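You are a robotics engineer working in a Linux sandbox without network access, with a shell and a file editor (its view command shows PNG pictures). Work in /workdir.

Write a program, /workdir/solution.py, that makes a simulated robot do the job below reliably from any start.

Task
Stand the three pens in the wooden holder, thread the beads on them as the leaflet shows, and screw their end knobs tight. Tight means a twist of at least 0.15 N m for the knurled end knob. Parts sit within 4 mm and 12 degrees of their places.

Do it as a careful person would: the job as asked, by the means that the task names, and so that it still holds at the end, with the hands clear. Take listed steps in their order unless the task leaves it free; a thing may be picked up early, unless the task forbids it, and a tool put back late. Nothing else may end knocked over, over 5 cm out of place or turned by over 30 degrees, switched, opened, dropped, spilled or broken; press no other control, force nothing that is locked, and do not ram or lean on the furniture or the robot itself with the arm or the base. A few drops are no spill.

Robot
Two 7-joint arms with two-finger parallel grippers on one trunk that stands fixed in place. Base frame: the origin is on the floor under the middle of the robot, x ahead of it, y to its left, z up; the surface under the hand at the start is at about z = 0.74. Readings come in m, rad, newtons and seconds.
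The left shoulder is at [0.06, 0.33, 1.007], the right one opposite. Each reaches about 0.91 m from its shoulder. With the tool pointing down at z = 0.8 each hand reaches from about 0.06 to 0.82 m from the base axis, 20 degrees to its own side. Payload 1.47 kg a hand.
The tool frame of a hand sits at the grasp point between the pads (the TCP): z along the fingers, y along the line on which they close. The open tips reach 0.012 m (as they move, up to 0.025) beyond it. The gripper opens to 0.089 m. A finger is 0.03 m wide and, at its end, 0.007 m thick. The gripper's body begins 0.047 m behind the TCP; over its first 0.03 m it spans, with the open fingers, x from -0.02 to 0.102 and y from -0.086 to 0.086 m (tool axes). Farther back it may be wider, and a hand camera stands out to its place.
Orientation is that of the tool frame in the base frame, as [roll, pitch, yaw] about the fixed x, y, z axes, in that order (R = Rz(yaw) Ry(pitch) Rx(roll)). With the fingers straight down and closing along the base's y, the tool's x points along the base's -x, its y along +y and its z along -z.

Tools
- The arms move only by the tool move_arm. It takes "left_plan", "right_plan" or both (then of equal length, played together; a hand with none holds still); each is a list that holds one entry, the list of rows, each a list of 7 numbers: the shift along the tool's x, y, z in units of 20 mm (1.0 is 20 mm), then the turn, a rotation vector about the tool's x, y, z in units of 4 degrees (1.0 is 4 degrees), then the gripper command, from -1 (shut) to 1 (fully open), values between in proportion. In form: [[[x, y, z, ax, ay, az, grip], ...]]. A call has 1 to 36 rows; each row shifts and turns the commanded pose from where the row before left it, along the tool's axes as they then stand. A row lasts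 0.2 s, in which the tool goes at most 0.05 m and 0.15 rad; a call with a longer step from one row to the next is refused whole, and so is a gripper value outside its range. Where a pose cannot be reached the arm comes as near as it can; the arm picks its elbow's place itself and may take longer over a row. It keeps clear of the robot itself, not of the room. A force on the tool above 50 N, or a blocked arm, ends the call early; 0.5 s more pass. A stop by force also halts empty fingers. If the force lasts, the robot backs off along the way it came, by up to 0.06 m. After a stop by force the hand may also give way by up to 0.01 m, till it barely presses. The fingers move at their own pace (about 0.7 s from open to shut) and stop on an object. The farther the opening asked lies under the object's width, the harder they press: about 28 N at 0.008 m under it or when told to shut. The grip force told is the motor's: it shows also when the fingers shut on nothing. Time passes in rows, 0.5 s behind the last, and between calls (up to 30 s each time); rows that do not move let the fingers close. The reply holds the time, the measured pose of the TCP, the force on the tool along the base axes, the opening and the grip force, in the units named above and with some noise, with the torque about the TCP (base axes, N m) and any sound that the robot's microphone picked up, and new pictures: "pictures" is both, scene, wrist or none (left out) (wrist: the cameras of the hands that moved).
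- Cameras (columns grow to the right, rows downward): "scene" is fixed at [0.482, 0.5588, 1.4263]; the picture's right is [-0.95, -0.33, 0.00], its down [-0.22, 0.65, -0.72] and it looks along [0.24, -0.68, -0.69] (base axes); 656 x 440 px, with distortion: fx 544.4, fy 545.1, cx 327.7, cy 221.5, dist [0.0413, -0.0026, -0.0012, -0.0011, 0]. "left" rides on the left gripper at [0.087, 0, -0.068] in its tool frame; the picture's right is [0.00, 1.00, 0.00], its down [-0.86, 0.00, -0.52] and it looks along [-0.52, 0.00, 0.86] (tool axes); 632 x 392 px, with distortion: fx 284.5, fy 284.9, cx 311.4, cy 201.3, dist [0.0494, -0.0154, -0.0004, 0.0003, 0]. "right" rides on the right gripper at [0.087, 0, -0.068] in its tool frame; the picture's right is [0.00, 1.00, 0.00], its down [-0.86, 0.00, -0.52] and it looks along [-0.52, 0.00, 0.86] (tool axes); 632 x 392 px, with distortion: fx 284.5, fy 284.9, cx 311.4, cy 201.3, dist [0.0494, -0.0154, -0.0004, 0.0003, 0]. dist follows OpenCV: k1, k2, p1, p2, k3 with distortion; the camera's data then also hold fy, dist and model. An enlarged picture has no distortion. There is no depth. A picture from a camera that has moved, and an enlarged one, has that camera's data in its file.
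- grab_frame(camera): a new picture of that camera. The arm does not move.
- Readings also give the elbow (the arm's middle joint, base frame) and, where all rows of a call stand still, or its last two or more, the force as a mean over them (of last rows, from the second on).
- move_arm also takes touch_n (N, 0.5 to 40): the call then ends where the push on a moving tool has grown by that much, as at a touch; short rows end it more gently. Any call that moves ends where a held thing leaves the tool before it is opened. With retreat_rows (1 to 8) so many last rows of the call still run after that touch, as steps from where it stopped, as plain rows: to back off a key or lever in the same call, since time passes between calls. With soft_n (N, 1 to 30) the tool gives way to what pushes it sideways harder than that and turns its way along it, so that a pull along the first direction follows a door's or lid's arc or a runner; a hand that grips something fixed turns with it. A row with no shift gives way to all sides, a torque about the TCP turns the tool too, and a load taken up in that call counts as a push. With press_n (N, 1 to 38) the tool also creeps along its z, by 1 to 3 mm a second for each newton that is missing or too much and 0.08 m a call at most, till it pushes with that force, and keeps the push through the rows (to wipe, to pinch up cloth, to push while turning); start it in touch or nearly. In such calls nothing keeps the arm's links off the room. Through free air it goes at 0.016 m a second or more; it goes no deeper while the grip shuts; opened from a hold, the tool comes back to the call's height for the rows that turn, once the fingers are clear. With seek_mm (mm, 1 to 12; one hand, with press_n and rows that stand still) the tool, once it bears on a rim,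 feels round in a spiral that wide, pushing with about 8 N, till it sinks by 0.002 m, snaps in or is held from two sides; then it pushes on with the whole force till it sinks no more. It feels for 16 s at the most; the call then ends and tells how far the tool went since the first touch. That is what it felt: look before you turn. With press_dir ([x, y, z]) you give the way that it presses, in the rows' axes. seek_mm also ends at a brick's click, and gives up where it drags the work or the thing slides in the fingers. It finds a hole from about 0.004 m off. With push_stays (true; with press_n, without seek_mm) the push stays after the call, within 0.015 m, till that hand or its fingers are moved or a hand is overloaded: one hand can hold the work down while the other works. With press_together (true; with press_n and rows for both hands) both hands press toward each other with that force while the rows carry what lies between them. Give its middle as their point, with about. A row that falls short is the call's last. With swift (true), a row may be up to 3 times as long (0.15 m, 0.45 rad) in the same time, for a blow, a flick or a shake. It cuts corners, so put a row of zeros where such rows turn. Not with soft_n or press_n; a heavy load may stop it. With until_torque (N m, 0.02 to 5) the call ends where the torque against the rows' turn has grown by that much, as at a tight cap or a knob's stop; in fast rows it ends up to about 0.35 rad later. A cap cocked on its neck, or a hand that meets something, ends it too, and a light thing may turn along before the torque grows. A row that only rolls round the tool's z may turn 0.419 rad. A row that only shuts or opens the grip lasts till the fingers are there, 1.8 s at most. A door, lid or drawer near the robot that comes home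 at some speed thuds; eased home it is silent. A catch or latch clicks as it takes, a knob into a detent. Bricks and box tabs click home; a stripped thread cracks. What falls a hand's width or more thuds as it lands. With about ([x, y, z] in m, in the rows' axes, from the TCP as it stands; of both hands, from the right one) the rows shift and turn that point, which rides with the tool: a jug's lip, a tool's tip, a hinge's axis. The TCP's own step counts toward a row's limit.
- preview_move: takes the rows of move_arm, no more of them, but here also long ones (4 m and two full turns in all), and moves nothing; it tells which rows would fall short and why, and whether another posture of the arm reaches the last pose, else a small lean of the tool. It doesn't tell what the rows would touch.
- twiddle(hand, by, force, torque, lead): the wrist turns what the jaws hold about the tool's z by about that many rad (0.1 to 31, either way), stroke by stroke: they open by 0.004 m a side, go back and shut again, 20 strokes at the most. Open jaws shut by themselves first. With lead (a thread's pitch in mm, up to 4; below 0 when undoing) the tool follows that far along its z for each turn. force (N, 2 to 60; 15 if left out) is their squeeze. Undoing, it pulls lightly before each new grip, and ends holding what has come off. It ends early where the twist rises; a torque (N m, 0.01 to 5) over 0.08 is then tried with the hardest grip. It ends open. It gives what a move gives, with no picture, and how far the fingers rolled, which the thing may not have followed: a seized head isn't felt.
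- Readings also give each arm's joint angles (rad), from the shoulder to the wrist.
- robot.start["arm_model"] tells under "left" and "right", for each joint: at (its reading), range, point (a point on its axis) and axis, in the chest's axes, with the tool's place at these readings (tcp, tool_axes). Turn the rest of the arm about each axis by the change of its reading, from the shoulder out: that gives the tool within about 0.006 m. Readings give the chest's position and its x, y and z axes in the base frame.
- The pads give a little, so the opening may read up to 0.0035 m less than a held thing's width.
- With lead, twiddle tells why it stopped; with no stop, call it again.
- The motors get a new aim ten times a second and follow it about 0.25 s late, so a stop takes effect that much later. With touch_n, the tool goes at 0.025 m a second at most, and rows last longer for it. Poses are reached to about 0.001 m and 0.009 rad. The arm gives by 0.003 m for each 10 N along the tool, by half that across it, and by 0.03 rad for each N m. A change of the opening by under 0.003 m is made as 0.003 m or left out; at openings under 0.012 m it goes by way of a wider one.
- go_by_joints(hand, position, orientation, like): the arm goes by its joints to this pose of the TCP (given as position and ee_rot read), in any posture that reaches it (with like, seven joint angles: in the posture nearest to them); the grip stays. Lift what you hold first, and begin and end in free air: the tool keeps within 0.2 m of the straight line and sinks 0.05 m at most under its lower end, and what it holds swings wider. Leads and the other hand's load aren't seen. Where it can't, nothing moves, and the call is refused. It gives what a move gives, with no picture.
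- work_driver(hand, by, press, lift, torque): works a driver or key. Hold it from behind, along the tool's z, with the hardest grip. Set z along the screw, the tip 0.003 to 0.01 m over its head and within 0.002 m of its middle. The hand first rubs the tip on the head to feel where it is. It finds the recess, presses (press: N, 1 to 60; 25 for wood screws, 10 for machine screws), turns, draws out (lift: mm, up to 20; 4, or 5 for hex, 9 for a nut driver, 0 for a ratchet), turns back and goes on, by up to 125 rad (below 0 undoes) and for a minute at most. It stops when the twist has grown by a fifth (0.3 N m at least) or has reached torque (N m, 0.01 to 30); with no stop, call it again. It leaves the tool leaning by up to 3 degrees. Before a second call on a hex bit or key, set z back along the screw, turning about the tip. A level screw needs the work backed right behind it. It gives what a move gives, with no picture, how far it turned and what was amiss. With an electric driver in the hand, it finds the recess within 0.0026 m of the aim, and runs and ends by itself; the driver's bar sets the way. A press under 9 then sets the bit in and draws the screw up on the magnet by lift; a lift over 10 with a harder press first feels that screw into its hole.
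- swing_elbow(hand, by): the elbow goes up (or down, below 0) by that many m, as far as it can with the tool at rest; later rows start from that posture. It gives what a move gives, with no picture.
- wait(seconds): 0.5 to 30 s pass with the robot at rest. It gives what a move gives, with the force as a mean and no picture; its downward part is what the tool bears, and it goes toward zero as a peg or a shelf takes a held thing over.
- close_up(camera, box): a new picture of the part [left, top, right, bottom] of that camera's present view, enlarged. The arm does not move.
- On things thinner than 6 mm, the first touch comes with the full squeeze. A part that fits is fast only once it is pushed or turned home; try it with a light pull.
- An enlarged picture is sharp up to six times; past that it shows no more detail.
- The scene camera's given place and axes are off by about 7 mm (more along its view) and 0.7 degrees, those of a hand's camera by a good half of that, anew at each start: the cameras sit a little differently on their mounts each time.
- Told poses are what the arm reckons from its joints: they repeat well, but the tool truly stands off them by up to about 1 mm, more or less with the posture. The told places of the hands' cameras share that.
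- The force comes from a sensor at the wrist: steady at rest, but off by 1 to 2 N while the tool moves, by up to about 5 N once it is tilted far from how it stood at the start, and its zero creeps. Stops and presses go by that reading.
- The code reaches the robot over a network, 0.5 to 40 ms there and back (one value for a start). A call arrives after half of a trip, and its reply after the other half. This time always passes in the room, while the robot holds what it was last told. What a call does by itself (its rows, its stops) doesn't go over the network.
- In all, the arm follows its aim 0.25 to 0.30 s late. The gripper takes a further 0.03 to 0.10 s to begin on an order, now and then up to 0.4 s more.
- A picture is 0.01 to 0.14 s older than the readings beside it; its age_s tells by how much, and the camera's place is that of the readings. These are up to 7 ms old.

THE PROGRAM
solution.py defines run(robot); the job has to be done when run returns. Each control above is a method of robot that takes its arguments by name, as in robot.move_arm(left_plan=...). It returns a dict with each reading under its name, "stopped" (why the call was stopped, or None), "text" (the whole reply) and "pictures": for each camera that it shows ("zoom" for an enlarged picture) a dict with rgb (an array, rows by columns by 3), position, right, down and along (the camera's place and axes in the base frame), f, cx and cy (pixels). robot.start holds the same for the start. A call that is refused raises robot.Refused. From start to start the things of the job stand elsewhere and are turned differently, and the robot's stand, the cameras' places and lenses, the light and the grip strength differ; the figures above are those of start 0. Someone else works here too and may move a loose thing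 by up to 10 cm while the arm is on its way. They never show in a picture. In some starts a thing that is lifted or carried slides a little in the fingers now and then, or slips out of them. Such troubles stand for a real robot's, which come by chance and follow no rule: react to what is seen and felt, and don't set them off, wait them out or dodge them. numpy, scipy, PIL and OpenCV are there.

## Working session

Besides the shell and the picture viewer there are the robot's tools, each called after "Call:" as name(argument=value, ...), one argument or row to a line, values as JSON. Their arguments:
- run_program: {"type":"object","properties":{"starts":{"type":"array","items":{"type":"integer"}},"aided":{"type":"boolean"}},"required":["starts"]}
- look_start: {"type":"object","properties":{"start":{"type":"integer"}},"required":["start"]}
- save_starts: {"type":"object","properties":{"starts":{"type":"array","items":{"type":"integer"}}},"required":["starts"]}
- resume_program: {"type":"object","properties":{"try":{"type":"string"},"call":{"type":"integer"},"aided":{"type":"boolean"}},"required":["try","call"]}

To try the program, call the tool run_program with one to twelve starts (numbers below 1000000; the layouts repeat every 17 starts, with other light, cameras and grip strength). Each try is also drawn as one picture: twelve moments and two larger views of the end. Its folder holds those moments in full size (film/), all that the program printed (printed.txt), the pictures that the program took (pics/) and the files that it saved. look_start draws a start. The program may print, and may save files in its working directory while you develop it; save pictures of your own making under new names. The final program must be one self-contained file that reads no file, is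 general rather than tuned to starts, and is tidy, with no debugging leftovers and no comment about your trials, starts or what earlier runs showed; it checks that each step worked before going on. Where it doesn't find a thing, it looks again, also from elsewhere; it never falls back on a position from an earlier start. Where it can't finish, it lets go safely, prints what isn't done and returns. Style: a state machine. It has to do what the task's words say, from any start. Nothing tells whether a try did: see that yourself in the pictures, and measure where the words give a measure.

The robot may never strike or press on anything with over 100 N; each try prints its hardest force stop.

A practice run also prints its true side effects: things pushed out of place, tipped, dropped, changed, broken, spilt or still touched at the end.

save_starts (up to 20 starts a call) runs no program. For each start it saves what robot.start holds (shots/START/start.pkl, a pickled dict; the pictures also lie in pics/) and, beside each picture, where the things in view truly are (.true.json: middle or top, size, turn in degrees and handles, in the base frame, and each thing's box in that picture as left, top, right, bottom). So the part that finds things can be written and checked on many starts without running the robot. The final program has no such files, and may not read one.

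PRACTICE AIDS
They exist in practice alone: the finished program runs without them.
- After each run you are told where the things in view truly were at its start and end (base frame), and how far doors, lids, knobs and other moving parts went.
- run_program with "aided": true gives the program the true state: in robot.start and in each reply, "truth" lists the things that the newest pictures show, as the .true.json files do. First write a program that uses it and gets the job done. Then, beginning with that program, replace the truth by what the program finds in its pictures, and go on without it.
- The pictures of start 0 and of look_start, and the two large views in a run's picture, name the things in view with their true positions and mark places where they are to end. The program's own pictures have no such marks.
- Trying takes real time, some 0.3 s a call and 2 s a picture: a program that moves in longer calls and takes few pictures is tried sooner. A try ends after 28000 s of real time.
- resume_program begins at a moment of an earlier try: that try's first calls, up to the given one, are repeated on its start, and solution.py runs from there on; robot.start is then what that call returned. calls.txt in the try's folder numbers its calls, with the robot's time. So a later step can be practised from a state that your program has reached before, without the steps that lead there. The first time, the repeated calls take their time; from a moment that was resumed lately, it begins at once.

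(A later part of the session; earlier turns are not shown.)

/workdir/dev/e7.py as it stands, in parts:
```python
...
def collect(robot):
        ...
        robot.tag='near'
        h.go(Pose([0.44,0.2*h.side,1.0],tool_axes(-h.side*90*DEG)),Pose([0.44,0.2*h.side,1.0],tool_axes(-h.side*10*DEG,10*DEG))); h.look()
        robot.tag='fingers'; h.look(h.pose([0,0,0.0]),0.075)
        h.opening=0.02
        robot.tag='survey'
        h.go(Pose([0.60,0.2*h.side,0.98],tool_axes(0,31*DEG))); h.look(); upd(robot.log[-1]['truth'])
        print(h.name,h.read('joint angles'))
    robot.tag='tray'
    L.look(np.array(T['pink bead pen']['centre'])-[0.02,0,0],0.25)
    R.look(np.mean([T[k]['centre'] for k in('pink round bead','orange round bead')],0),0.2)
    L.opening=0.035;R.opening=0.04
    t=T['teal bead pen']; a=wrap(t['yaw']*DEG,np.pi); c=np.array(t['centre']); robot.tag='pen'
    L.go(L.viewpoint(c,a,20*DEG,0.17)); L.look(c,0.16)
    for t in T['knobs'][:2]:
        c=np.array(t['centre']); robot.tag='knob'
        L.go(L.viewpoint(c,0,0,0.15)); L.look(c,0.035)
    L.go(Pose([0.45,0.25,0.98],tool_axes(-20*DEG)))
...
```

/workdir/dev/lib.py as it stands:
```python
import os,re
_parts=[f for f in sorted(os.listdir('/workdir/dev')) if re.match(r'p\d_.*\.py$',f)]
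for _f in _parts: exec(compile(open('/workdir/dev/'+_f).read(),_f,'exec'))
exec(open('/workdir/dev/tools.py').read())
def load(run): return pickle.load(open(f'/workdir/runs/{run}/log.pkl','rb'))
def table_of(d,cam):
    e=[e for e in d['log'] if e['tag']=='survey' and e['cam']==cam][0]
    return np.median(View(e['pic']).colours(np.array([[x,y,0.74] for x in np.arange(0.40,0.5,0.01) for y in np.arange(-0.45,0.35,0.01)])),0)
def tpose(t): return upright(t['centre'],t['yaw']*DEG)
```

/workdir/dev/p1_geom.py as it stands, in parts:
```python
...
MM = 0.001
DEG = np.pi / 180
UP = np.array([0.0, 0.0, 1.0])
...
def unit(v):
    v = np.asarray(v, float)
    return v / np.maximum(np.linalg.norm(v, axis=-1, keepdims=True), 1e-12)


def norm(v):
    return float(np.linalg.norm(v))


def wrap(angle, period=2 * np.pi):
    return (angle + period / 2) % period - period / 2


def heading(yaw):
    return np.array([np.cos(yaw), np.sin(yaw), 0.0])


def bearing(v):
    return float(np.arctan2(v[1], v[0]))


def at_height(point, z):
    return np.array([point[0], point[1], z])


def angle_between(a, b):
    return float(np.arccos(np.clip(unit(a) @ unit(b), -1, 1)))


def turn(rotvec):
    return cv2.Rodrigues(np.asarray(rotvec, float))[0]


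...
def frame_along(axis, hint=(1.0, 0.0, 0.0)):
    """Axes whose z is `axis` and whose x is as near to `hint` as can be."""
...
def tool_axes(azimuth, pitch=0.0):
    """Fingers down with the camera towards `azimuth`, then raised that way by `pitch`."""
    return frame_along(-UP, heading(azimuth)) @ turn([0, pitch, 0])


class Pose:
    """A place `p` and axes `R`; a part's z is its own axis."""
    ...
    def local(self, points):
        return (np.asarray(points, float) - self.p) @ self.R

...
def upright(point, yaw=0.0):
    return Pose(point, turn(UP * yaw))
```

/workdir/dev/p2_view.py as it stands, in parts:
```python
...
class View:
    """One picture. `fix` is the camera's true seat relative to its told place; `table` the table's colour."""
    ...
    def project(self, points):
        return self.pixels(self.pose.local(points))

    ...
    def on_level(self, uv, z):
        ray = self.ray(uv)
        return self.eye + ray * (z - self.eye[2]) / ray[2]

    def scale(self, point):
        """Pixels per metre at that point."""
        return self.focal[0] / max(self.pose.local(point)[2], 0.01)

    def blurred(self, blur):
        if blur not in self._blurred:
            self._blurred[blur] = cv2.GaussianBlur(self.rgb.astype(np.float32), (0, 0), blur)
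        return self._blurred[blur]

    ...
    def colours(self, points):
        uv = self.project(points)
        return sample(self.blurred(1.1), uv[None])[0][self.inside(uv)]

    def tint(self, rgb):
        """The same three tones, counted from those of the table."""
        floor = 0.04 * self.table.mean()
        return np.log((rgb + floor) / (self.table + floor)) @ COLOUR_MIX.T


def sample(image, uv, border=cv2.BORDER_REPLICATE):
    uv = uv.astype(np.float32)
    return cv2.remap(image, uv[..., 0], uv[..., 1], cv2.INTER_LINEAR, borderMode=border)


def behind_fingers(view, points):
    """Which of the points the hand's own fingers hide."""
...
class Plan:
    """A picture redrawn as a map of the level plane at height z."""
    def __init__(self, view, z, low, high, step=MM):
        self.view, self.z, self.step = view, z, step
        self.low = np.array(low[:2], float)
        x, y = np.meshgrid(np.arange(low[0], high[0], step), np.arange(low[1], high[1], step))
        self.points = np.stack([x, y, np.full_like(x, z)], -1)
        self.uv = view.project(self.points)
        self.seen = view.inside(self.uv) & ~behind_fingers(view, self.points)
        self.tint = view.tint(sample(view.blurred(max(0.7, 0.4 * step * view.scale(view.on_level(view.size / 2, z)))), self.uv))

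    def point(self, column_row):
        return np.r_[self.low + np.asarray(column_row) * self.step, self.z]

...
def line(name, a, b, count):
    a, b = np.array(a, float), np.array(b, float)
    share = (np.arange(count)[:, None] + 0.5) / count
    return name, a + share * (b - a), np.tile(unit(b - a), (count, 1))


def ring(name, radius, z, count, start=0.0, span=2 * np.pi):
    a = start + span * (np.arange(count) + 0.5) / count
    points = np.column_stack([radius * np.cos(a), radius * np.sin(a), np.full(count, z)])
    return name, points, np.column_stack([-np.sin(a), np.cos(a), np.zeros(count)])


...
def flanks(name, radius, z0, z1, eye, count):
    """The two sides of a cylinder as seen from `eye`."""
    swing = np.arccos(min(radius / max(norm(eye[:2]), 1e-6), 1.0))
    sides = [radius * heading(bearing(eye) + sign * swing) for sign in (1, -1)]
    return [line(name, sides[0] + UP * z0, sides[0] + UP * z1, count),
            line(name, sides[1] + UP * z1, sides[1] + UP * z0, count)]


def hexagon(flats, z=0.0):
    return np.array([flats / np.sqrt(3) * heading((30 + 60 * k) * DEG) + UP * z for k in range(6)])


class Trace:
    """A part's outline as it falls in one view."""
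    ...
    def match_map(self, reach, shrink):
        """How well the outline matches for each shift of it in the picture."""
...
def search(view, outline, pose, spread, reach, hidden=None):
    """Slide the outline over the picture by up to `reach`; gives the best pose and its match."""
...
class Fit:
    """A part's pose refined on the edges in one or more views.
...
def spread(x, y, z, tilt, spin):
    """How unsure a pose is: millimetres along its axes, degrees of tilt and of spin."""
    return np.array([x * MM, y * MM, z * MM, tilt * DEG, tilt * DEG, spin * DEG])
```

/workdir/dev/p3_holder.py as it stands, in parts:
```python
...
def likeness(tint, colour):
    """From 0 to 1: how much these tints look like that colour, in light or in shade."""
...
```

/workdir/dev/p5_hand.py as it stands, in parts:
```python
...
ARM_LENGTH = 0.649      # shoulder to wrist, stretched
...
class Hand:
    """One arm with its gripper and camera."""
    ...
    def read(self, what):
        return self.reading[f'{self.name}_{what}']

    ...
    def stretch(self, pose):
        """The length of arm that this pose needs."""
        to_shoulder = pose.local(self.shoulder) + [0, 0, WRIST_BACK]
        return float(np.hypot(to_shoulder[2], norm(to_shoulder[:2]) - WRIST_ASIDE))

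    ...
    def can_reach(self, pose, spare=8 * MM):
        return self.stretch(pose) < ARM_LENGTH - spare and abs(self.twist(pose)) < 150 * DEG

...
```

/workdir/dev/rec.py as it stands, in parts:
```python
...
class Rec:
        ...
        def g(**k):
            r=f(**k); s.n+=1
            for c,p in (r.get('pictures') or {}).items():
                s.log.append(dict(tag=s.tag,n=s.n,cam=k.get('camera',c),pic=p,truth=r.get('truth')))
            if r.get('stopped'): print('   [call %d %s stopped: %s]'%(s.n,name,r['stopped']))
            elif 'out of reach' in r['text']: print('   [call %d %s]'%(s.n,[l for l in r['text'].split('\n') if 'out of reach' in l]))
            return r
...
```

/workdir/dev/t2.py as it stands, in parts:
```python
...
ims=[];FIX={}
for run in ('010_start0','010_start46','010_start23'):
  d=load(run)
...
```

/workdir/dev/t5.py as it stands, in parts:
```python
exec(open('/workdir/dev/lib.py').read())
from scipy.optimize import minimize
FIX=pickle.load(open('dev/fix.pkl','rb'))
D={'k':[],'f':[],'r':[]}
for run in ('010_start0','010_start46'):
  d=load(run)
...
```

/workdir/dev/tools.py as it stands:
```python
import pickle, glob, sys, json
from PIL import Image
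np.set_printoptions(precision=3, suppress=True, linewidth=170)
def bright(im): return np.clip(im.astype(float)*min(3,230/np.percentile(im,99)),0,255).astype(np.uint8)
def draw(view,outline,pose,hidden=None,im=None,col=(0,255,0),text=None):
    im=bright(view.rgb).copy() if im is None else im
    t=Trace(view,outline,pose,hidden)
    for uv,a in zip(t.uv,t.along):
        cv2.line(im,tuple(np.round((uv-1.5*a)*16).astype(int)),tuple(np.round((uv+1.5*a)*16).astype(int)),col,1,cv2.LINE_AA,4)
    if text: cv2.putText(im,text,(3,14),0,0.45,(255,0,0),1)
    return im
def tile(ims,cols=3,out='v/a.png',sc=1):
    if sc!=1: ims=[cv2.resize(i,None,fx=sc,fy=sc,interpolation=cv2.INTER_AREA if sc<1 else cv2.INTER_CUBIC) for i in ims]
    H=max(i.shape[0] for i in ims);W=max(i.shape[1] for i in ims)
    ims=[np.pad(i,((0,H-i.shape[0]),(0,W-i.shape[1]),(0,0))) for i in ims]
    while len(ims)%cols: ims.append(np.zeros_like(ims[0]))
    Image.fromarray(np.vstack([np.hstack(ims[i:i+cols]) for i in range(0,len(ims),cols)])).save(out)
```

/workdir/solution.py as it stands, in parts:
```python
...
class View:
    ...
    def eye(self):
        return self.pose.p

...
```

View /workdir/v/a.png

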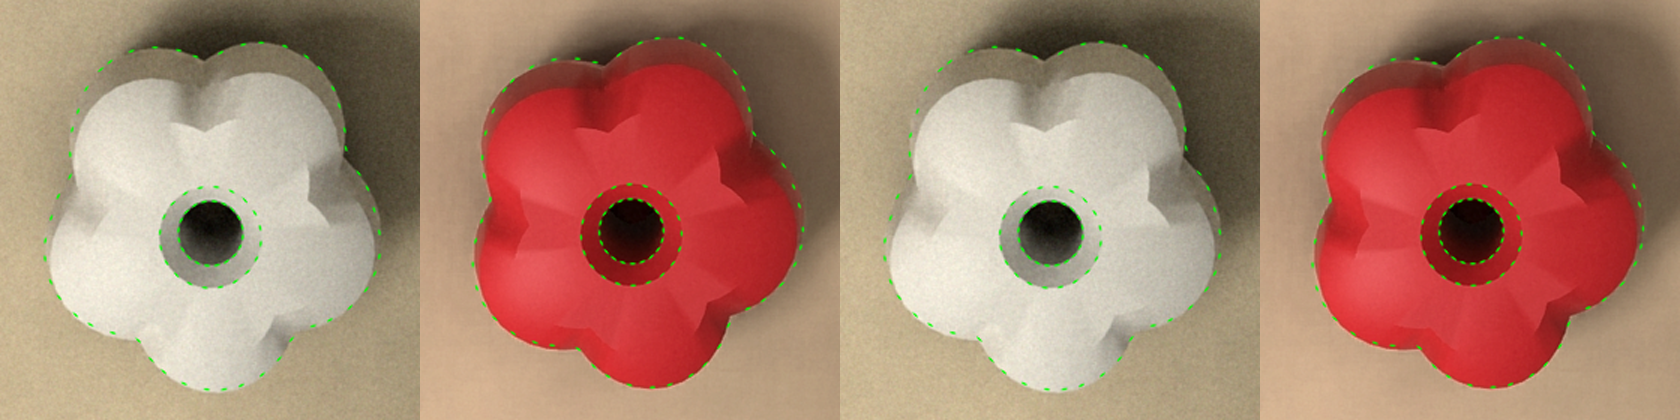

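```bash
cd /workdir; cat > dev/t4.py <<'EOF'
exec(open('/workdir/dev/lib.py').read())
FIX=pickle.load(open('dev/fix.pkl','rb'))
ims=[]
for run in ('010_start0','010_start46'):
  d=load(run)
  for e in d['log']:
    if e['tag'] in('pen','tray') and e['cam']=='left':
        v=View(e['pic'],Pose(*FIX[run,e['cam']]),table=table_of(d,e['cam']),opening=0.04)
        t=[t for t in e['truth'] if t['name']=='pink bead pen'][0]; print(t)
        P=upright(t['centre'],wrap(t['yaw']*DEG,np.pi))
        x,y=np.meshgrid(np.arange(-80,80,0.1)*MM,np.arange(-12,12,0.1)*MM)
        im=bright(sample(v.rgb,v.project(P(np.stack([x,y,0*x],-1)))))
        for k in range(0,1600,50): cv2.line(im,(k,0),(k,12 if k%100 else 25),(0,0,255),1); 
        for k in range(0,1600,100): cv2.putText(im,str(k//10-10),(k+2,36),0,0.45,(0,0,255),1)
        ims.append(im)
tile(ims,1)
for run in ('010_start0','010_start46','010_start23'):
  d=load(run)
  for e in d['log']:
    if e['tag']=='near':
        v=View(e['pic'],Pose(*FIX.get((run,e['cam']),([0,0,0],np.eye(3)))),table=table_of(d,e['cam']))
        for y in (0.2,0.1) if e['cam']=='left' else (-0.2,-0.1):
            xs=np.arange(0.2,0.5,0.001); tn=v.tint(v.colours(np.array([[x,y,0.74] for x in xs]))); 
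            print(run,y,round(xs[::-1][np.argmax((np.abs(tn[:,2])>0.1)[::-1]&(xs[:len(tn)][::-1]<0.45))]-0.001*(len(xs)-len(tn)),3),end=' | ')
        print()
EOF
time python dev/t4.py
```

```text
{'name': 'pink bead pen', 'centre': [0.753, 0.167, 0.758], 'size': [0.012, 0.014, 0.14], 'yaw': 8.0, 'tilt': 90, 'foot_top_z': [0.752, 0.764]}
{'name': 'pink bead pen', 'centre': [0.753, 0.167, 0.758], 'size': [0.012, 0.014, 0.14], 'yaw': 8.0, 'tilt': 90, 'foot_top_z': [0.752, 0.764]}
{'name': 'pink bead pen', 'centre': [0.754, 0.135, 0.758], 'size': [0.012, 0.014, 0.14], 'yaw': -3.0, 'tilt': 90, 'foot_top_z': [0.752, 0.764]}
{'name': 'pink bead pen', 'centre': [0.754, 0.135, 0.758], 'size': [0.012, 0.014, 0.14], 'yaw': -3.0, 'tilt': 90, 'foot_top_z': [0.752, 0.764]}
010_start0 0.2 0.297 | 010_start0 0.1 0.296 | 
010_start0 -0.2 0.296 | 010_start0 -0.1 0.296 | 
010_start46 0.2 0.297 | 010_start46 0.1 0.218 | 
010_start46 -0.2 0.297 | 010_start46 -0.1 0.22 | 
010_start23 0.2 0.499 | 010_start23 0.1 0.499 | 
010_start23 -0.2 0.201 | 010_start23 -0.1 0.499 | 
real	0m1.304s
user	0m1.365s
sys	0m0.129s
```

View /workdir/v/a.png

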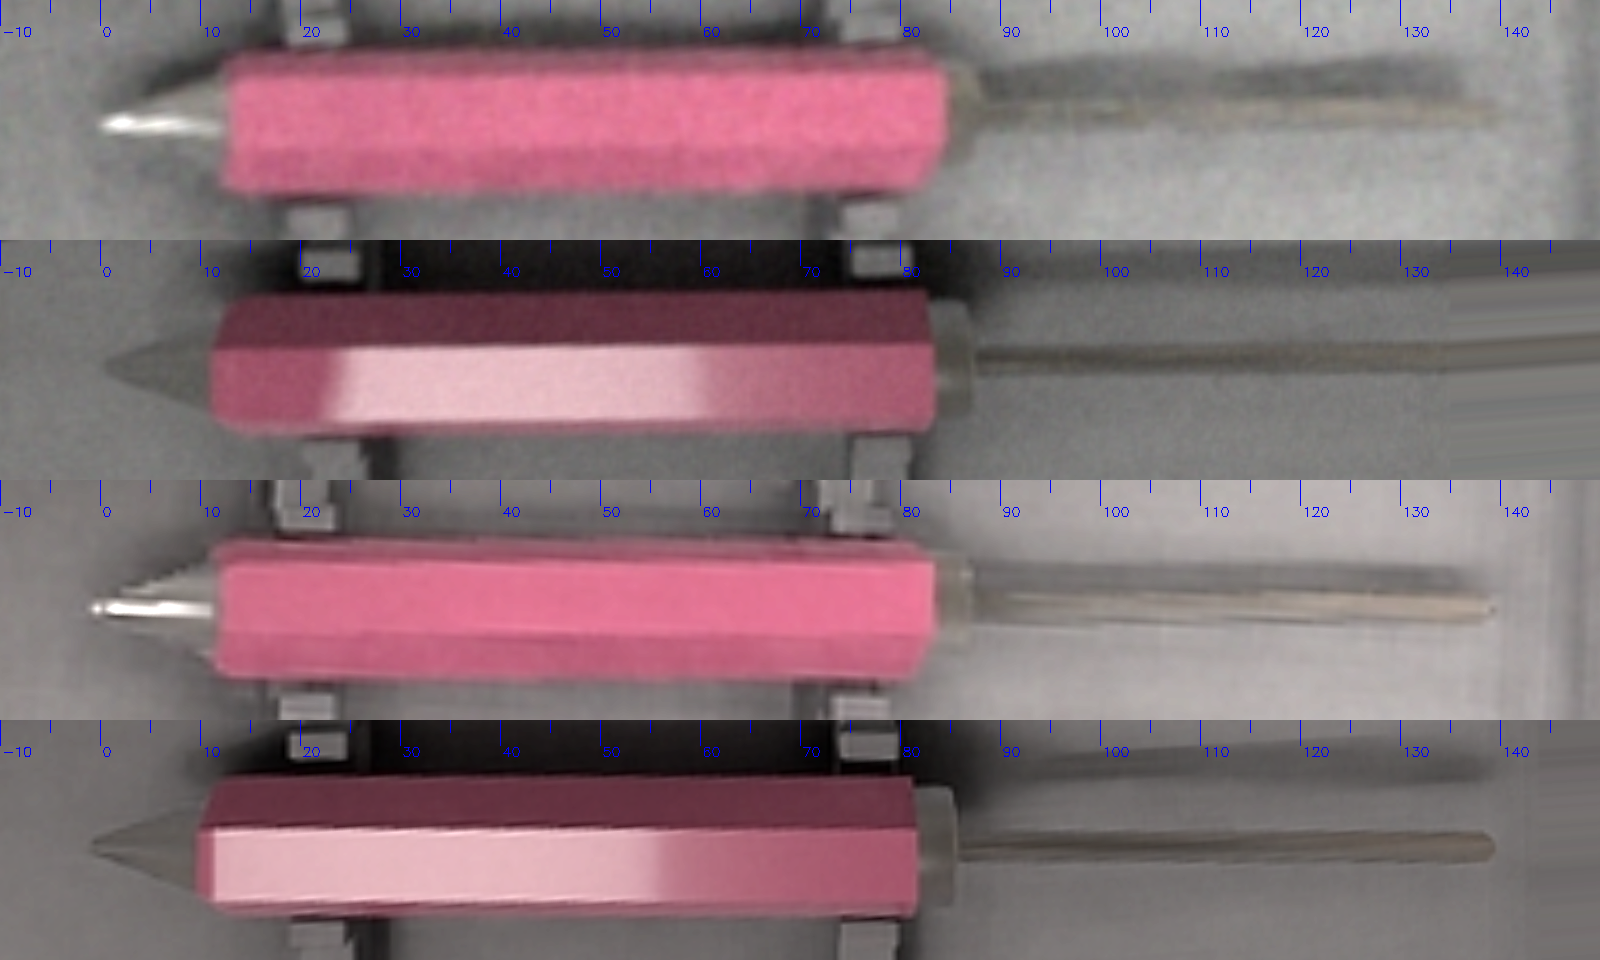

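```bash
cd /workdir; cat dev/kin.py | head -50; python - <<'EOF'
import json,glob,pickle,numpy as np
names=set()
for s in range(17):
    T={}
    for f in glob.glob(f'/workdir/shots/{s}/**/*.true.json',recursive=True):
        j=json.load(open(f)); j=j if isinstance(j,list) else j.get('things',j)
        for t in j: T[t['name']]=t
    names|=set(T)
    st=pickle.load(open(f'/workdir/shots/{s}/start.pkl','rb'))
    print(s,np.round(st['chest position'],3),np.round(st['left_position'],2),np.round(st['right_position'],2))
print(names); print(np.round(st['arm_model']['left']['range'],2).tolist())
EOF
```

```text
class Kin:
    def __init__(s, start, hand):
        m=start['arm_model'][hand]
        s.c=np.array(start['chest position']); s.A=np.array(start['chest axes']).T
        s.at=np.array(m['at']); s.rng=np.array(m['range']); s.pt=np.array(m['point']); s.ax=np.array(m['axis'])
        s.ax/=np.linalg.norm(s.ax,axis=1)[:,None]
        s.tcp=np.array(m['tcp']); s.R0=np.array(m['tool_axes']).T
    def fk(s,q):
        R=s.A.copy(); t=s.c.copy(); P=[];A=[]
        for i in range(7):
            P.append(R@s.pt[i]+t); A.append(R@s.ax[i])
            Ri=cv2.Rodrigues(s.ax[i]*(q[i]-s.at[i]))[0]
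            t=t+R@(s.pt[i]-Ri@s.pt[i]); R=R@Ri
        return R@s.tcp+t, R@s.R0, np.array(P), np.array(A)
    def ik(s,p,R,q0,n=80,pref=None):
        q=np.array(q0,float)
        for i in range(n):
            p1,R1,P,A=s.fk(q)
            e=np.r_[p-p1,0.3*cv2.Rodrigues(R@R1.T)[0].ravel()]
            if np.linalg.norm(e)<2e-5 and (pref is None or i>20): break
            J=np.vstack([np.cross(A,p1-P).T,0.3*A.T])
            Ji=J.T@np.linalg.inv(J@J.T+1e-4*np.eye(6))
            d=Ji@e
            if pref is not None and i<=20: d+=0.3*(np.eye(7)-Ji@J)@(pref-q)
            d*=min(1,0.3/max(1e-9,np.abs(d).max()))
            q=np.clip(q+d,s.rng[:,0]+0.03,s.rng[:,1]-0.03)
        return q,np.linalg.norm(e)
    def best(s,p,R,qnow,side,tries=24,seed=0):
        rng=np.random.default_rng(seed); out=[]
        for t in range(tries):
            q0=np.array(qnow,float) if t==0 else np.array([rng.uniform(-1,1.5),rng.uniform(0,1),rng.uniform(-1,1),rng.uniform(1,2.4),rng.uniform(-3,3),rng.uniform(0.5,2),rng.uniform(-3,3)])
            q,e=s.ik(p,R,q0)
            if e>2e-4: continue
            P=s.fk(q)[2]
            margin=np.minimum(q-s.rng[:,0],s.rng[:,1]-q).min()
            c=0.1*np.abs(q-qnow).sum()+3*max(0,0.4-margin)-3*(P[3][2]-1.2)-3*min(P[4][2],0.95)+5*max(0,0.25-side*P[3][1])+2*max(0,0.4-abs(q[5]))
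            out.append((c,q))
        out.sort(key=lambda a:a[0]); return out[0][1] if out else None
def goj(g,h,p,R):
    K=Kin(g.r.start,h); p=np.array(p,float)
    q=K.best(p,R,np.array(g.last[h+'_joint angles']),1 if h=='left' else -1)
    try:
        r=g.call('go_by_joints',hand=h,position=[float(v) for v in p],orientation=[float(v) for v in Rot.from_matrix(R).as_euler('xyz')],like=[float(v) for v in q])
    except g.r.Refused as e:
        print('REFUSED',e,q); return
    p1,R1=g.pose(h)
    print(g.n,h,'goj',p,'err',(p1-p)*1000,np.degrees(logR(R.T@R1)),'want',q,'q',g.last[h+'_joint angles'],g.last['clock'])
    return r
0 [-0.    -0.     1.007] [0.42 0.18 1.04] [ 0.42 -0.2   1.08]
1 [-0.     0.     1.007] [0.43 0.17 1.01] [ 0.43 -0.18  1.07]
2 [0.    0.    1.007] [0.44 0.15 1.01] [ 0.43 -0.16  1.02]
3 [-0.     0.     1.007] [0.44 0.13 1.  ] [ 0.37 -0.28  1.09]
4 [-0.    -0.     1.007] [0.41 0.21 1.02] [ 0.41 -0.22  1.05]
5 [ 0.    -0.     1.007] [0.37 0.13 1.09] [ 0.41 -0.21  1.07]
6 [-0.    -0.     1.007] [0.38 0.09 1.09] [ 0.39 -0.25  1.1 ]
7 [-0.    -0.     1.007] [0.44 0.23 1.09] [ 0.41 -0.21  1.04]
8 [-0.     0.     1.007] [0.44 0.13 1.01] [ 0.25 -0.56  1.06]
9 [ 0.    -0.     1.007] [0.42 0.2  1.07] [ 0.42 -0.19  1.07]
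10 [-0.    -0.     1.007] [0.43 0.17 1.05] [ 0.26 -0.55  1.09]
11 [0.    0.    1.007] [0.44 0.3  1.  ] [ 0.44 -0.15  1.03]
12 [0.    0.    1.007] [0.37 0.12 1.08] [ 0.4  -0.23  1.07]
13 [-0.     0.     1.007] [0.42 0.19 1.06] [ 0.48 -0.12  1.05]
14 [-0.     0.     1.007] [0.44 0.14 1.06] [ 0.59 -0.31  1.02]
15 [-0.    -0.     1.007] [0.44 0.16 1.03] [ 0.44 -0.15  1.04]
16 [-0.    -0.     1.007] [0.45 0.12 1.02] [ 0.41 -0.21  1.04]
{'red flower bead', 'yellow flower bead', 'white round bead', 'pink bead pen', 'pink round bead', 'teal bead pen', 'white flower bead', 'wooden pen holder', 'green round bead', 'purple bead pen', 'knurled end knob', 'blue round bead', 'orange round bead', 'yellow round bead'}
[[-3.05, 3.05], [-2.02, 2.06], [-3.05, 3.05], [-0.05, 3.16], [-3.05, 3.05], [-1.66, 3.11], [-3.05, 3.05]]
```

```bash
cd /workdir; cat > dev/t4.py <<'EOF'
exec(open('/workdir/dev/lib.py').read())
class RB: pass
for s in range(17):
    T={}
    for f in glob.glob(f'/workdir/shots/{s}/**/*.true.json',recursive=True):
        j=json.load(open(f)); j=j if isinstance(j,list) else j.get('things',j)
        for t in j: T[t['name']]=t
    r=RB(); r.start=pickle.load(open(f'/workdir/shots/{s}/start.pkl','rb')); L=Hand(r,'left'); R=Hand(r,'right')
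    o=[]
    for c in ('purple','pink','teal'):
        t=T.get(c+' bead pen')
        if not t: o.append('?'); continue
        a=wrap(t['yaw']*DEG,np.pi); p=np.array(t['centre'])-0.016*heading(a)
        ok=[b for b in range(-20,31) if L.stretch(Pose(p,tool_axes(a,-b*DEG))*Pose([0,0,-0.015]))<ARM_LENGTH-0.003]
        o.append((np.round(p[:2],2).tolist(),max(ok)))
    bp=[]
    for k,t in T.items():
        if k.endswith('bead'):
            p=np.array(t['centre']); a=bearing(p-R.shoulder)
            bp.append(min(b for b in range(0,45) if R.can_reach(Pose(p,tool_axes(a,b*DEG))*Pose([0,0,-0.019]))))
    h=T.get('wooden pen holder')
    print(s,o,'bead pitch',max(bp),h and (h['centre'][:2],h['yaw']))
EOF
python dev/t4.py
```

```text
0 [([0.73, 0.22], 9), ([0.74, 0.16], 5), ([0.75, 0.11], 0)] bead pitch 0 ([0.715, -0.034], -165.0)
1 [([0.7, 0.23], 16), ([0.71, 0.18], 12), ([0.72, 0.12], 6)] bead pitch 0 ([0.66, -0.028], -13.0)
2 [([0.69, 0.28], 19), ([0.69, 0.22], 17), ([0.7, 0.17], 14)] bead pitch 0 ([0.632, 0.023], -5.0)
3 [([0.64, 0.21], 27), ([0.64, 0.15], 24), ([0.64, 0.09], 21)] bead pitch 0 ([0.633, -0.073], -169.0)
4 [([0.64, 0.28], 30), ([0.63, 0.23], 29), ([0.63, 0.17], 27)] bead pitch 0 ([0.662, 0.021], 88.0)
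5 [([0.62, 0.25], 30), ([0.62, 0.2], 30), ([0.62, 0.14], 28)] bead pitch 0 ([0.643, -0.013], 80.0)
6 [([0.64, 0.14], 25), ([0.64, 0.09], 21), ([0.65, 0.03], 15)] bead pitch 0 ([0.617, -0.133], -117.0)
7 [([0.7, 0.28], 17), ([0.68, 0.22], 18), ([0.67, 0.17], 18)] bead pitch 0 ([0.71, 0.028], 7.0)
8 [([0.67, 0.2], 21), ([0.66, 0.14], 19), ([0.66, 0.09], 16)] bead pitch 0 ([0.663, -0.078], 74.0)
9 [([0.64, 0.29], 30), ([0.64, 0.24], 29), ([0.64, 0.18], 27)] bead pitch 0 ([0.666, 0.025], 62.0)
10 [([0.63, 0.24], 30), ([0.64, 0.19], 28), ([0.64, 0.13], 25)] bead pitch 0 ([0.612, -0.016], 153.0)
11 [([0.6, 0.36], 30), ([0.6, 0.3], 30), ([0.6, 0.24], 30)] bead pitch 0 ([0.635, 0.086], -175.0)
12 [([0.74, 0.19], 5), ([0.74, 0.14], 3), ([0.74, 0.08], 0)] bead pitch 0 ([0.779, -0.081], -130.0)
13 [([0.61, 0.33], 30), ([0.6, 0.28], 30), ([0.59, 0.22], 30)] bead pitch 0 ([0.636, 0.075], 164.0)
14 [([0.68, 0.21], 18), ([0.68, 0.15], 17), ([0.67, 0.1], 14)] bead pitch 0 ([0.666, -0.031], -178.0)
15 [([0.65, 0.29], 28), ([0.65, 0.24], 27), ([0.65, 0.18], 25)] bead pitch 0 ([0.696, 0.073], 174.0)
16 [([0.69, 0.23], 17), ([0.69, 0.17], 16), ([0.68, 0.12], 14)] bead pitch 0 ([0.722, -0.016], -4.0)
```

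```bash
cd /workdir; cat > dev/p4_parts.py <<'EOF'


# ------------------------------------------------------------------ beads and knobs
# Their pose is their middle, with z along the bore.

PART_HEIGHT = 16 * MM
TRAY_FLOOR = TABLE + 4 * MM


class Turned:
    """The outline of a bead or knob, from its profile (radius, z) and the rings on it, in mm."""

    def __init__(self, profile, rings, petals=0):
        profile = np.array(profile, float) * MM
        self.rings, self.petals = rings, petals
        self.radius = profile[:, 0].max()
        steps = np.linspace(0, len(profile) - 1, 19)
        radius, z = (np.interp(steps, np.arange(len(profile)), column)[:, None] for column in profile.T)
        a = np.arange(180) * 2 * DEG
        radius = radius * (0.8 + 0.2 * np.abs(np.cos(petals * a / 2)) ** 0.9)
        self.surface = np.stack([radius * np.cos(a), radius * np.sin(a), z + 0 * a], -1).reshape(-1, 3)

    def __call__(self, eye):
        edges = [self.silhouette(eye)]
        for name, radius, z, widest in self.rings:
            if angle_between(eye - UP * z * MM, UP * z) < widest * DEG:
                edges.append(ring(name, radius * MM, z * MM, 20))
        return edges

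    def silhouette(self, eye, sectors=100):
        seen = self.surface @ frame_along(eye)
        flat = seen[:, :2] / (norm(eye) - seen[:, 2:])
        sector = (np.arctan2(flat[:, 1], flat[:, 0]) / (2 * np.pi) * sectors + sectors).astype(int) % sectors
        order = np.lexsort((np.linalg.norm(flat, axis=1), sector))
        rim = self.surface[order[np.r_[np.diff(sector[order]) > 0, True]]]
        return 'rim', rim[::2], unit(np.roll(rim, -1, 0) - np.roll(rim, 1, 0))[::2]

    def standing(self):
        return [turn(UP * yaw) for yaw in (np.arange(6) * 12 * DEG if self.petals else [0.0])]

    def toppled(self):
        """Every other way in which it may have come to rest."""
        tilts = {ROUND: (30, 50, 70, 90), FLOWER: (90,), KNOB: (90, 135, 180)}[self]
        return [frame_along(heading(yaw) * np.sin(tilt * DEG) + UP * np.cos(tilt * DEG), UP) @ spin
                for tilt in tilts for yaw in np.arange(16 if tilt < 180 else 1) * 22.5 * DEG
                for spin in self.standing()[::3]]


def both_ends(*rings):
    return [(name, radius, end * z, widest) for end in (1, -1) for name, radius, z, widest in rings]


BORE = both_ends(('mouth', 3.35, 8.0, 70), ('bore', 2.12, 6.85, 40))
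ROUND = Turned([(9.5 * np.cos(a), 9.5 * np.sin(a)) for a in np.linspace(-1, 1, 19)],
               BORE + both_ends(('flat', 5.27, 8.0, 70)))
FLOWER = Turned([(8.2, -8), (11.8, -3.3), (11.8, 3.3), (8.2, 8)], BORE, petals=5)
KNOB = Turned([(6.92, -8), (6.92, 2.9), (6.73, 3.9), (2.97, 8)],
              [('flat', 2.97, 8, 70), ('shoulder', 6.73, 3.9, 45)])


def peaks(score, least, apart, count=5):
    """The (row, column) of the highest tops of a map."""
    tops = np.argwhere((score >= cv2.dilate(score, np.ones((apart, apart), np.uint8))) & (score > least))
    return sorted(tops, key=lambda top: -score[tuple(top)])[:count]


def colour_spots(view, colour):
    """Where there are patches of that colour of about a bead's size."""
    plan = Plan(view, TRAY_FLOOR + 10 * MM, *DESK, step=2 * MM)
    r = np.hypot(*np.mgrid[-11:12, -11:12]) * plan.step
    disc, around = r < 8.5 * MM, (r > 16 * MM) & (r < 22 * MM)
    kernel = (disc / disc.sum() - 2 * around / around.sum()).astype(np.float32)
    score = cv2.filter2D(likeness(plan.tint, colour) * plan.seen, -1, kernel)
    return [plan.point(top[::-1]) for top in peaks(score, 0.15, 11)]


def outline_spots(view, shape, orientations):
    """Where in an enlarged picture the shape's outline matches."""
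    z = TRAY_FLOOR + PART_HEIGHT / 2
    middle = view.on_level(view.size / 2, z)
    shrink = int(np.clip(round(view.scale(middle) * 0.4 * MM), 1, 3))
    maps = [Trace(view, shape, Pose(middle, axes)).match_map(view.size[0] / 2, shrink) for axes in orientations]
    shifts = maps[0][1]
    tops = peaks(np.max([total for total, _ in maps], 0), 0.22, int(view.scale(middle) * 16 * MM / shrink))
    return [view.on_level(view.size / 2 + shifts[top[::-1]], z) for top in tops]


def fit_resting(view, shape, point, orientations, reach=7 * MM):
    """The best fit of a shape that rests near that point in one of these orientations."""
    starts = [search(view, shape, Pose(point, axes), spread(5, 5, 5, 0.01, 0.01), reach, behind_fingers)
              for axes in orientations]
    starts.sort(key=lambda start: -start[1])
    tilt = 1.0 if orientations[0][2, 2] > 0.99 else 10.0
    fits = [Fit([view], shape, Pose(view.on_level(view.project(pose.p), point[2]), pose.R),
                spread(3, 3, 3, tilt, 10 if shape.petals else 0.01), behind_fingers) for pose, _ in starts[:3]]
    return max(fits, key=lambda fit: fit.share * (fit.count > 25))


# ------------------------------------------------------------------ pens
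# A pen's pose is its tip, with z towards the rod and two corners of the barrel along y.

BARREL = 13 * MM, 82 * MM
COLLAR_TOP = 86 * MM
PEN_LENGTH = 140 * MM
PEN_SEATED = TABLE + 6 * MM         # height of the tip in the holder
PEN_ON_RAILS = TABLE + 18 * MM      # height of its axis


def pen_outline(eye):
    corners = hexagon(12 * MM)
    facing = [np.dot(eye - corners[i], corners[i] + corners[i - 1]) > 0 for i in range(6)]
    edges = flanks('rod', 1.5 * MM, COLLAR_TOP + 8 * MM, PEN_LENGTH - 2 * MM, eye, 7)
    for i in range(6):
        if facing[i] != facing[(i + 1) % 6]:
            edges.append(line('barrel', corners[i] + UP * (BARREL[0] + 2 * MM), corners[i] + UP * BARREL[1], 20))
        if facing[i]:
            for z, shrink in ((BARREL[0] - MM, 0.85), (BARREL[1], 1.0)):
                edges.append(line('end', shrink * corners[i - 1] + UP * z, shrink * corners[i] + UP * z, 3))
    for side in (1, -1):
        across = heading(bearing(eye) + side * np.pi / 2)
        edges.append(line('cone', across * 0.6 * MM, across * 4.4 * MM + UP * 10 * MM, 5))
    return edges


def pen_spots(view, colour):
    """Middle and direction of each barrel-sized patch of that colour."""
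    plan = Plan(view, PEN_ON_RAILS, *DESK, step=2 * MM)
    like = np.sqrt(likeness(plan.tint, colour)) * plan.seen
    rows, columns = np.mgrid[-26:27, -26:27] * plan.step
    yaws, scores = np.arange(0, 180, 4) * DEG, []
    for yaw in yaws:
        along = np.abs(columns * np.cos(yaw) + rows * np.sin(yaw))
        across = np.abs(rows * np.cos(yaw) - columns * np.sin(yaw))
        inside = (along < 35 * MM) & (across < 6.5 * MM)
        around = (along < 48 * MM) & (across < 20 * MM) & ((along > 38 * MM) | (across > 10 * MM))
        scores.append(cv2.filter2D(like, -1, (inside / inside.sum() - 2 * around / around.sum()).astype(np.float32)))
    return [(plan.point(top[::-1]), yaws[np.argmax(scores, 0)[tuple(top)]])
            for top in peaks(np.max(scores, 0), 0.25, 25, 3)]


def lying_pen(middle, yaw):
    return Pose(middle - heading(yaw) * np.mean(BARREL), frame_along(heading(yaw), UP))


def fit_lying_pen(view, pen):
    pose, _ = search(view, pen_outline, pen, spread(0.01, 6, 6, 0.01, 0.01), 8 * MM, behind_fingers)
    return Fit([view], pen_outline, pose, [6 * MM, 4 * MM, 4 * MM, 4 * DEG, 1.5 * DEG, 2 * DEG], behind_fingers,
               reaches=(10, 7, 4, 3, 2))


def rod_outline(eye, length):
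    """The top `length` of a rod, in axes at its top."""
    edges = [ring('top', 0.85 * MM, 0.0, 12), ring('edge', 1.5 * MM, -0.7 * MM, 10, bearing(eye) + np.pi / 2, np.pi)]
    return edges + flanks('rod', 1.5 * MM, -length, -1.5 * MM, eye, 10)
EOF
python - <<'EOF'
s=open('/workdir/dev/p2_view.py').read()
s=s.replace('''        self.seen = view.inside(self.uv) & ~behind_fingers(view, self.points)
        self.tint = view.tint(sample(view.blurred(max(0.7, 0.4 * step * view.scale(view.on_level(view.size / 2, z)))), self.uv))
''','''        self.seen = view.inside(self.uv) & (view.pose.local(self.points)[..., 2] > 0.02)
        self.seen[self.seen] = ~behind_fingers(view, self.points[self.seen])
        blur = max(0.7, 0.4 * step * view.scale(view.on_level(view.size / 2, z)))
        self.tint = view.tint(sample(view.blurred(blur), self.uv))
''')
open('/workdir/dev/p2_view.py','w').write(s)
EOF
cat > dev/t4.py <<'EOF'
exec(open('/workdir/dev/lib.py').read())
import time
FIX=pickle.load(open('dev/fix.pkl','rb'))
ims=[]
for run in ('010_start0','010_start46','010_start23'):
  d=load(run)
  def V(e,o=0.02): return View(e['pic'],Pose(*FIX.get((run,e['cam']),([0,0,0],np.eye(3)))),table=table_of(d,e['cam']),opening=o)
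  E={(e['tag'],e['cam']):e for e in d['log']}
  T={t['name']:t for e in (E['survey','left'],E['survey','right']) for t in e['truth']}
  v=V(E['survey','right']); z=V(E['tray','right'])
  for col in ('white','orange','green','red','yellow','blue','pink'):
    o=[]
    for p in colour_spots(v,col):
        f=[fit_resting(z,S,at_height(p,0.752),S.standing()) for S in (ROUND,FLOWER)]
        o.append(f'{p[:2]} R{f[0].share:.2f} F{f[1].share:.2f}')
    print(run[9:],col,o)
  v=V(E['survey','left']); z=V(E['tray','left']); im=None
  for col in ('pink','teal','purple'):
    for p,yaw in pen_spots(v,col):
        f=[fit_lying_pen(z,lying_pen(p,yaw+k)) for k in (0,np.pi)]; b=max(f,key=lambda f:f.share)
        print(col,(b.pose([0,0,0.07])-T[col+' bead pen']['centre'])/MM,round(bearing(b.pose.axis)/DEG-T[col+' bead pen']['yaw'],1),[{k:round(x,2) for k,x in sorted(g.support.items())} for g in f])
        im=draw(z,pen_outline,b.pose,im=im)
  kn=np.array([t['centre'] for t in E['survey','left']['truth'] if 'knob' in t['name']])
  for p in outline_spots(z,KNOB,KNOB.standing()):
    f=fit_resting(z,KNOB,p,KNOB.standing()); print('knob',round(np.linalg.norm(kn-f.pose.p,axis=1).min()/MM,1),{k:round(x,2) for k,x in f.support.items()}); im=draw(z,KNOB,f.pose,im=im,col=(255,0,0))
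  ims.append(im)
tile(ims,3)
EOF
time python dev/t4.py
```

```text
0 white ['[ 0.75  -0.218] R0.40 F0.57', '[ 0.686 -0.26 ] R0.59 F0.52', '[0.732 0.134] R0.00 F0.00']
0 orange ['[ 0.624 -0.3  ] R0.77 F0.41']
0 green ['[ 0.632 -0.21 ] R0.76 F0.42']
0 red ['[ 0.636 -0.164] R0.38 F0.59', '[ 0.746 -0.264] R0.78 F0.46']
0 yellow ['[ 0.684 -0.306] R0.31 F0.74', '[ 0.742 -0.31 ] R0.73 F0.47']
0 blue ['[ 0.628 -0.256] R0.38 F0.66', '[ 0.694 -0.168] R0.78 F0.37']
0 pink ['[ 0.754 -0.174] R0.76 F0.44']
pink [ 0.195 -0.148 -0.427] -0.5 [{'barrel': 0.96, 'cone': 0.58, 'end': 0.96, 'rod': 0.93}, {'barrel': 0.95, 'cone': 0.69, 'end': 0.98, 'rod': 0.37}]
teal [ 0.242 -1.13  -2.582] -0.3 [{'barrel': 0.64, 'cone': 0.69, 'end': 0.74, 'rod': 0.8}, {'barrel': 0.62, 'cone': 0.38, 'end': 0.82, 'rod': 0.34}]
purple [-0.128 -0.671 -0.929] -0.3 [{'barrel': 0.92, 'cone': 0.59, 'end': 0.97, 'rod': 0.85}, {'barrel': 0.92, 'cone': 0.53, 'end': 0.99, 'rod': 0.18}]
knob 2.2 {'flat': 0.93, 'rim': 0.86, 'shoulder': 0.93}
knob 1.3 {'flat': 0.67, 'rim': 0.61, 'shoulder': 0.91}
knob 109.7 {'flat': 0.26, 'rim': 0.57, 'shoulder': 0.65}
knob 110.8 {'flat': 0.29, 'rim': 0.55, 'shoulder': 0.62}
knob 153.9 {'flat': 0.32, 'rim': 0.45, 'shoulder': 0.48}
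46 white ['[ 0.708 -0.316] R0.70 F0.55', '[ 0.766 -0.266] R0.36 F0.56', '[0.69  0.146] R0.00 F0.00', '[0.734 0.108] R0.00 F0.00']
46 orange ['[ 0.652 -0.366] R0.78 F0.49']
46 green ['[ 0.646 -0.276] R0.77 F0.39']
46 red ['[ 0.642 -0.23 ] R0.44 F0.78', '[ 0.768 -0.312] R0.79 F0.54']
46 yellow ['[ 0.714 -0.364] R0.34 F0.69', '[ 0.772 -0.358] R0.80 F0.52']
46 blue ['[ 0.65  -0.322] R0.30 F0.72', '[ 0.702 -0.226] R0.76 F0.39']
46 pink ['[ 0.762 -0.22 ] R0.76 F0.46', '[0.76 0.14] R0.00 F0.00', '[0.712 0.144] R0.00 F0.00']
pink [-0.565  0.807 -1.545] 0.1 [{'barrel': 0.98, 'cone': 0.52, 'end': 0.95, 'rod': 0.23}, {'barrel': 0.98, 'cone': 0.55, 'end': 0.98, 'rod': 0.99}]
teal [-0.25   0.962 -2.522] 0.2 [{'barrel': 0.73, 'cone': 0.52, 'end': 0.84, 'rod': 0.17}, {'barrel': 0.78, 'cone': 0.5, 'end': 0.88, 'rod': 0.77}]
purple [-0.685  0.71  -1.156] 0.0 [{'barrel': 0.97, 'cone': 0.51, 'end': 0.99, 'rod': 0.19}, {'barrel': 0.98, 'cone': 0.63, 'end': 0.97, 'rod': 0.91}]
knob 1.9 {'flat': 0.83, 'rim': 0.64, 'shoulder': 0.98}
knob 1.9 {'flat': 0.91, 'rim': 0.85, 'shoulder': 0.88}
knob 226.5 {'flat': 0.67, 'rim': 0.61, 'shoulder': 0.98}
knob 117.8 {'flat': 0.18, 'rim': 0.51, 'shoulder': 0.39}
knob 1.9 {'flat': 0.81, 'rim': 0.63, 'shoulder': 0.94}
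23 white ['[ 0.852 -0.182] R0.00 F0.00', '[ 0.85  -0.214] R0.00 F0.00', '[ 0.68  -0.334] R0.34 F0.60', '[ 0.62  -0.378] R0.72 F0.56', '[ 0.85  -0.248] R0.00 F0.00']
23 orange ['[ 0.562 -0.422] R0.79 F0.59']
23 green ['[ 0.562 -0.332] R0.77 F0.50', '[ 0.86  -0.232] R0.00 F0.00']
23 red ['[ 0.68  -0.378] R0.76 F0.51', '[ 0.564 -0.29 ] R0.43 F0.73']
23 yellow ['[ 0.622 -0.424] R0.32 F0.60', '[ 0.68  -0.422] R0.78 F0.52']
23 blue ['[ 0.564 -0.378] R0.28 F0.65', '[ 0.622 -0.288] R0.79 F0.47']
23 pink ['[ 0.68  -0.288] R0.77 F0.48', '[0.616 0.078] R0.00 F0.00', '[0.664 0.082] R0.00 F0.00', '[ 0.85  -0.166] R0.00 F0.00', '[0.642 0.08 ] R0.00 F0.00']
pink [ 1.053 -0.516  3.36 ] 0.1 [{'barrel': 0.98, 'cone': 0.85, 'end': 0.96, 'rod': 0.82}, {'barrel': 0.99, 'cone': 0.5, 'end': 0.92, 'rod': 0.25}]
teal [ 0.043 -0.645  3.591] 0.1 [{'barrel': 0.99, 'cone': 0.84, 'end': 0.86, 'rod': 0.94}, {'barrel': 0.99, 'cone': 0.53, 'end': 0.97, 'rod': 0.41}]
purple [ 1.119 -0.45   2.229] 0.1 [{'barrel': 0.98, 'cone': 0.95, 'end': 0.98, 'rod': 0.89}, {'barrel': 0.98, 'cone': 0.39, 'end': 0.96}]
knob 2.2 {'flat': 0.83, 'rim': 0.49, 'shoulder': 0.8}
knob 2.3 {'flat': 0.69, 'rim': 0.65, 'shoulder': 0.87}
knob 146.0 {'flat': 0.48, 'rim': 0.43, 'shoulder': 0.62}
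knob 56.6 {'flat': 0.0, 'rim': 0.8, 'shoulder': 0.49}
knob 145.7 {'flat': 0.36, 'rim': 0.51, 'shoulder': 0.42}
real	0m15.796s
user	0m14.811s
sys	0m0.888s
```

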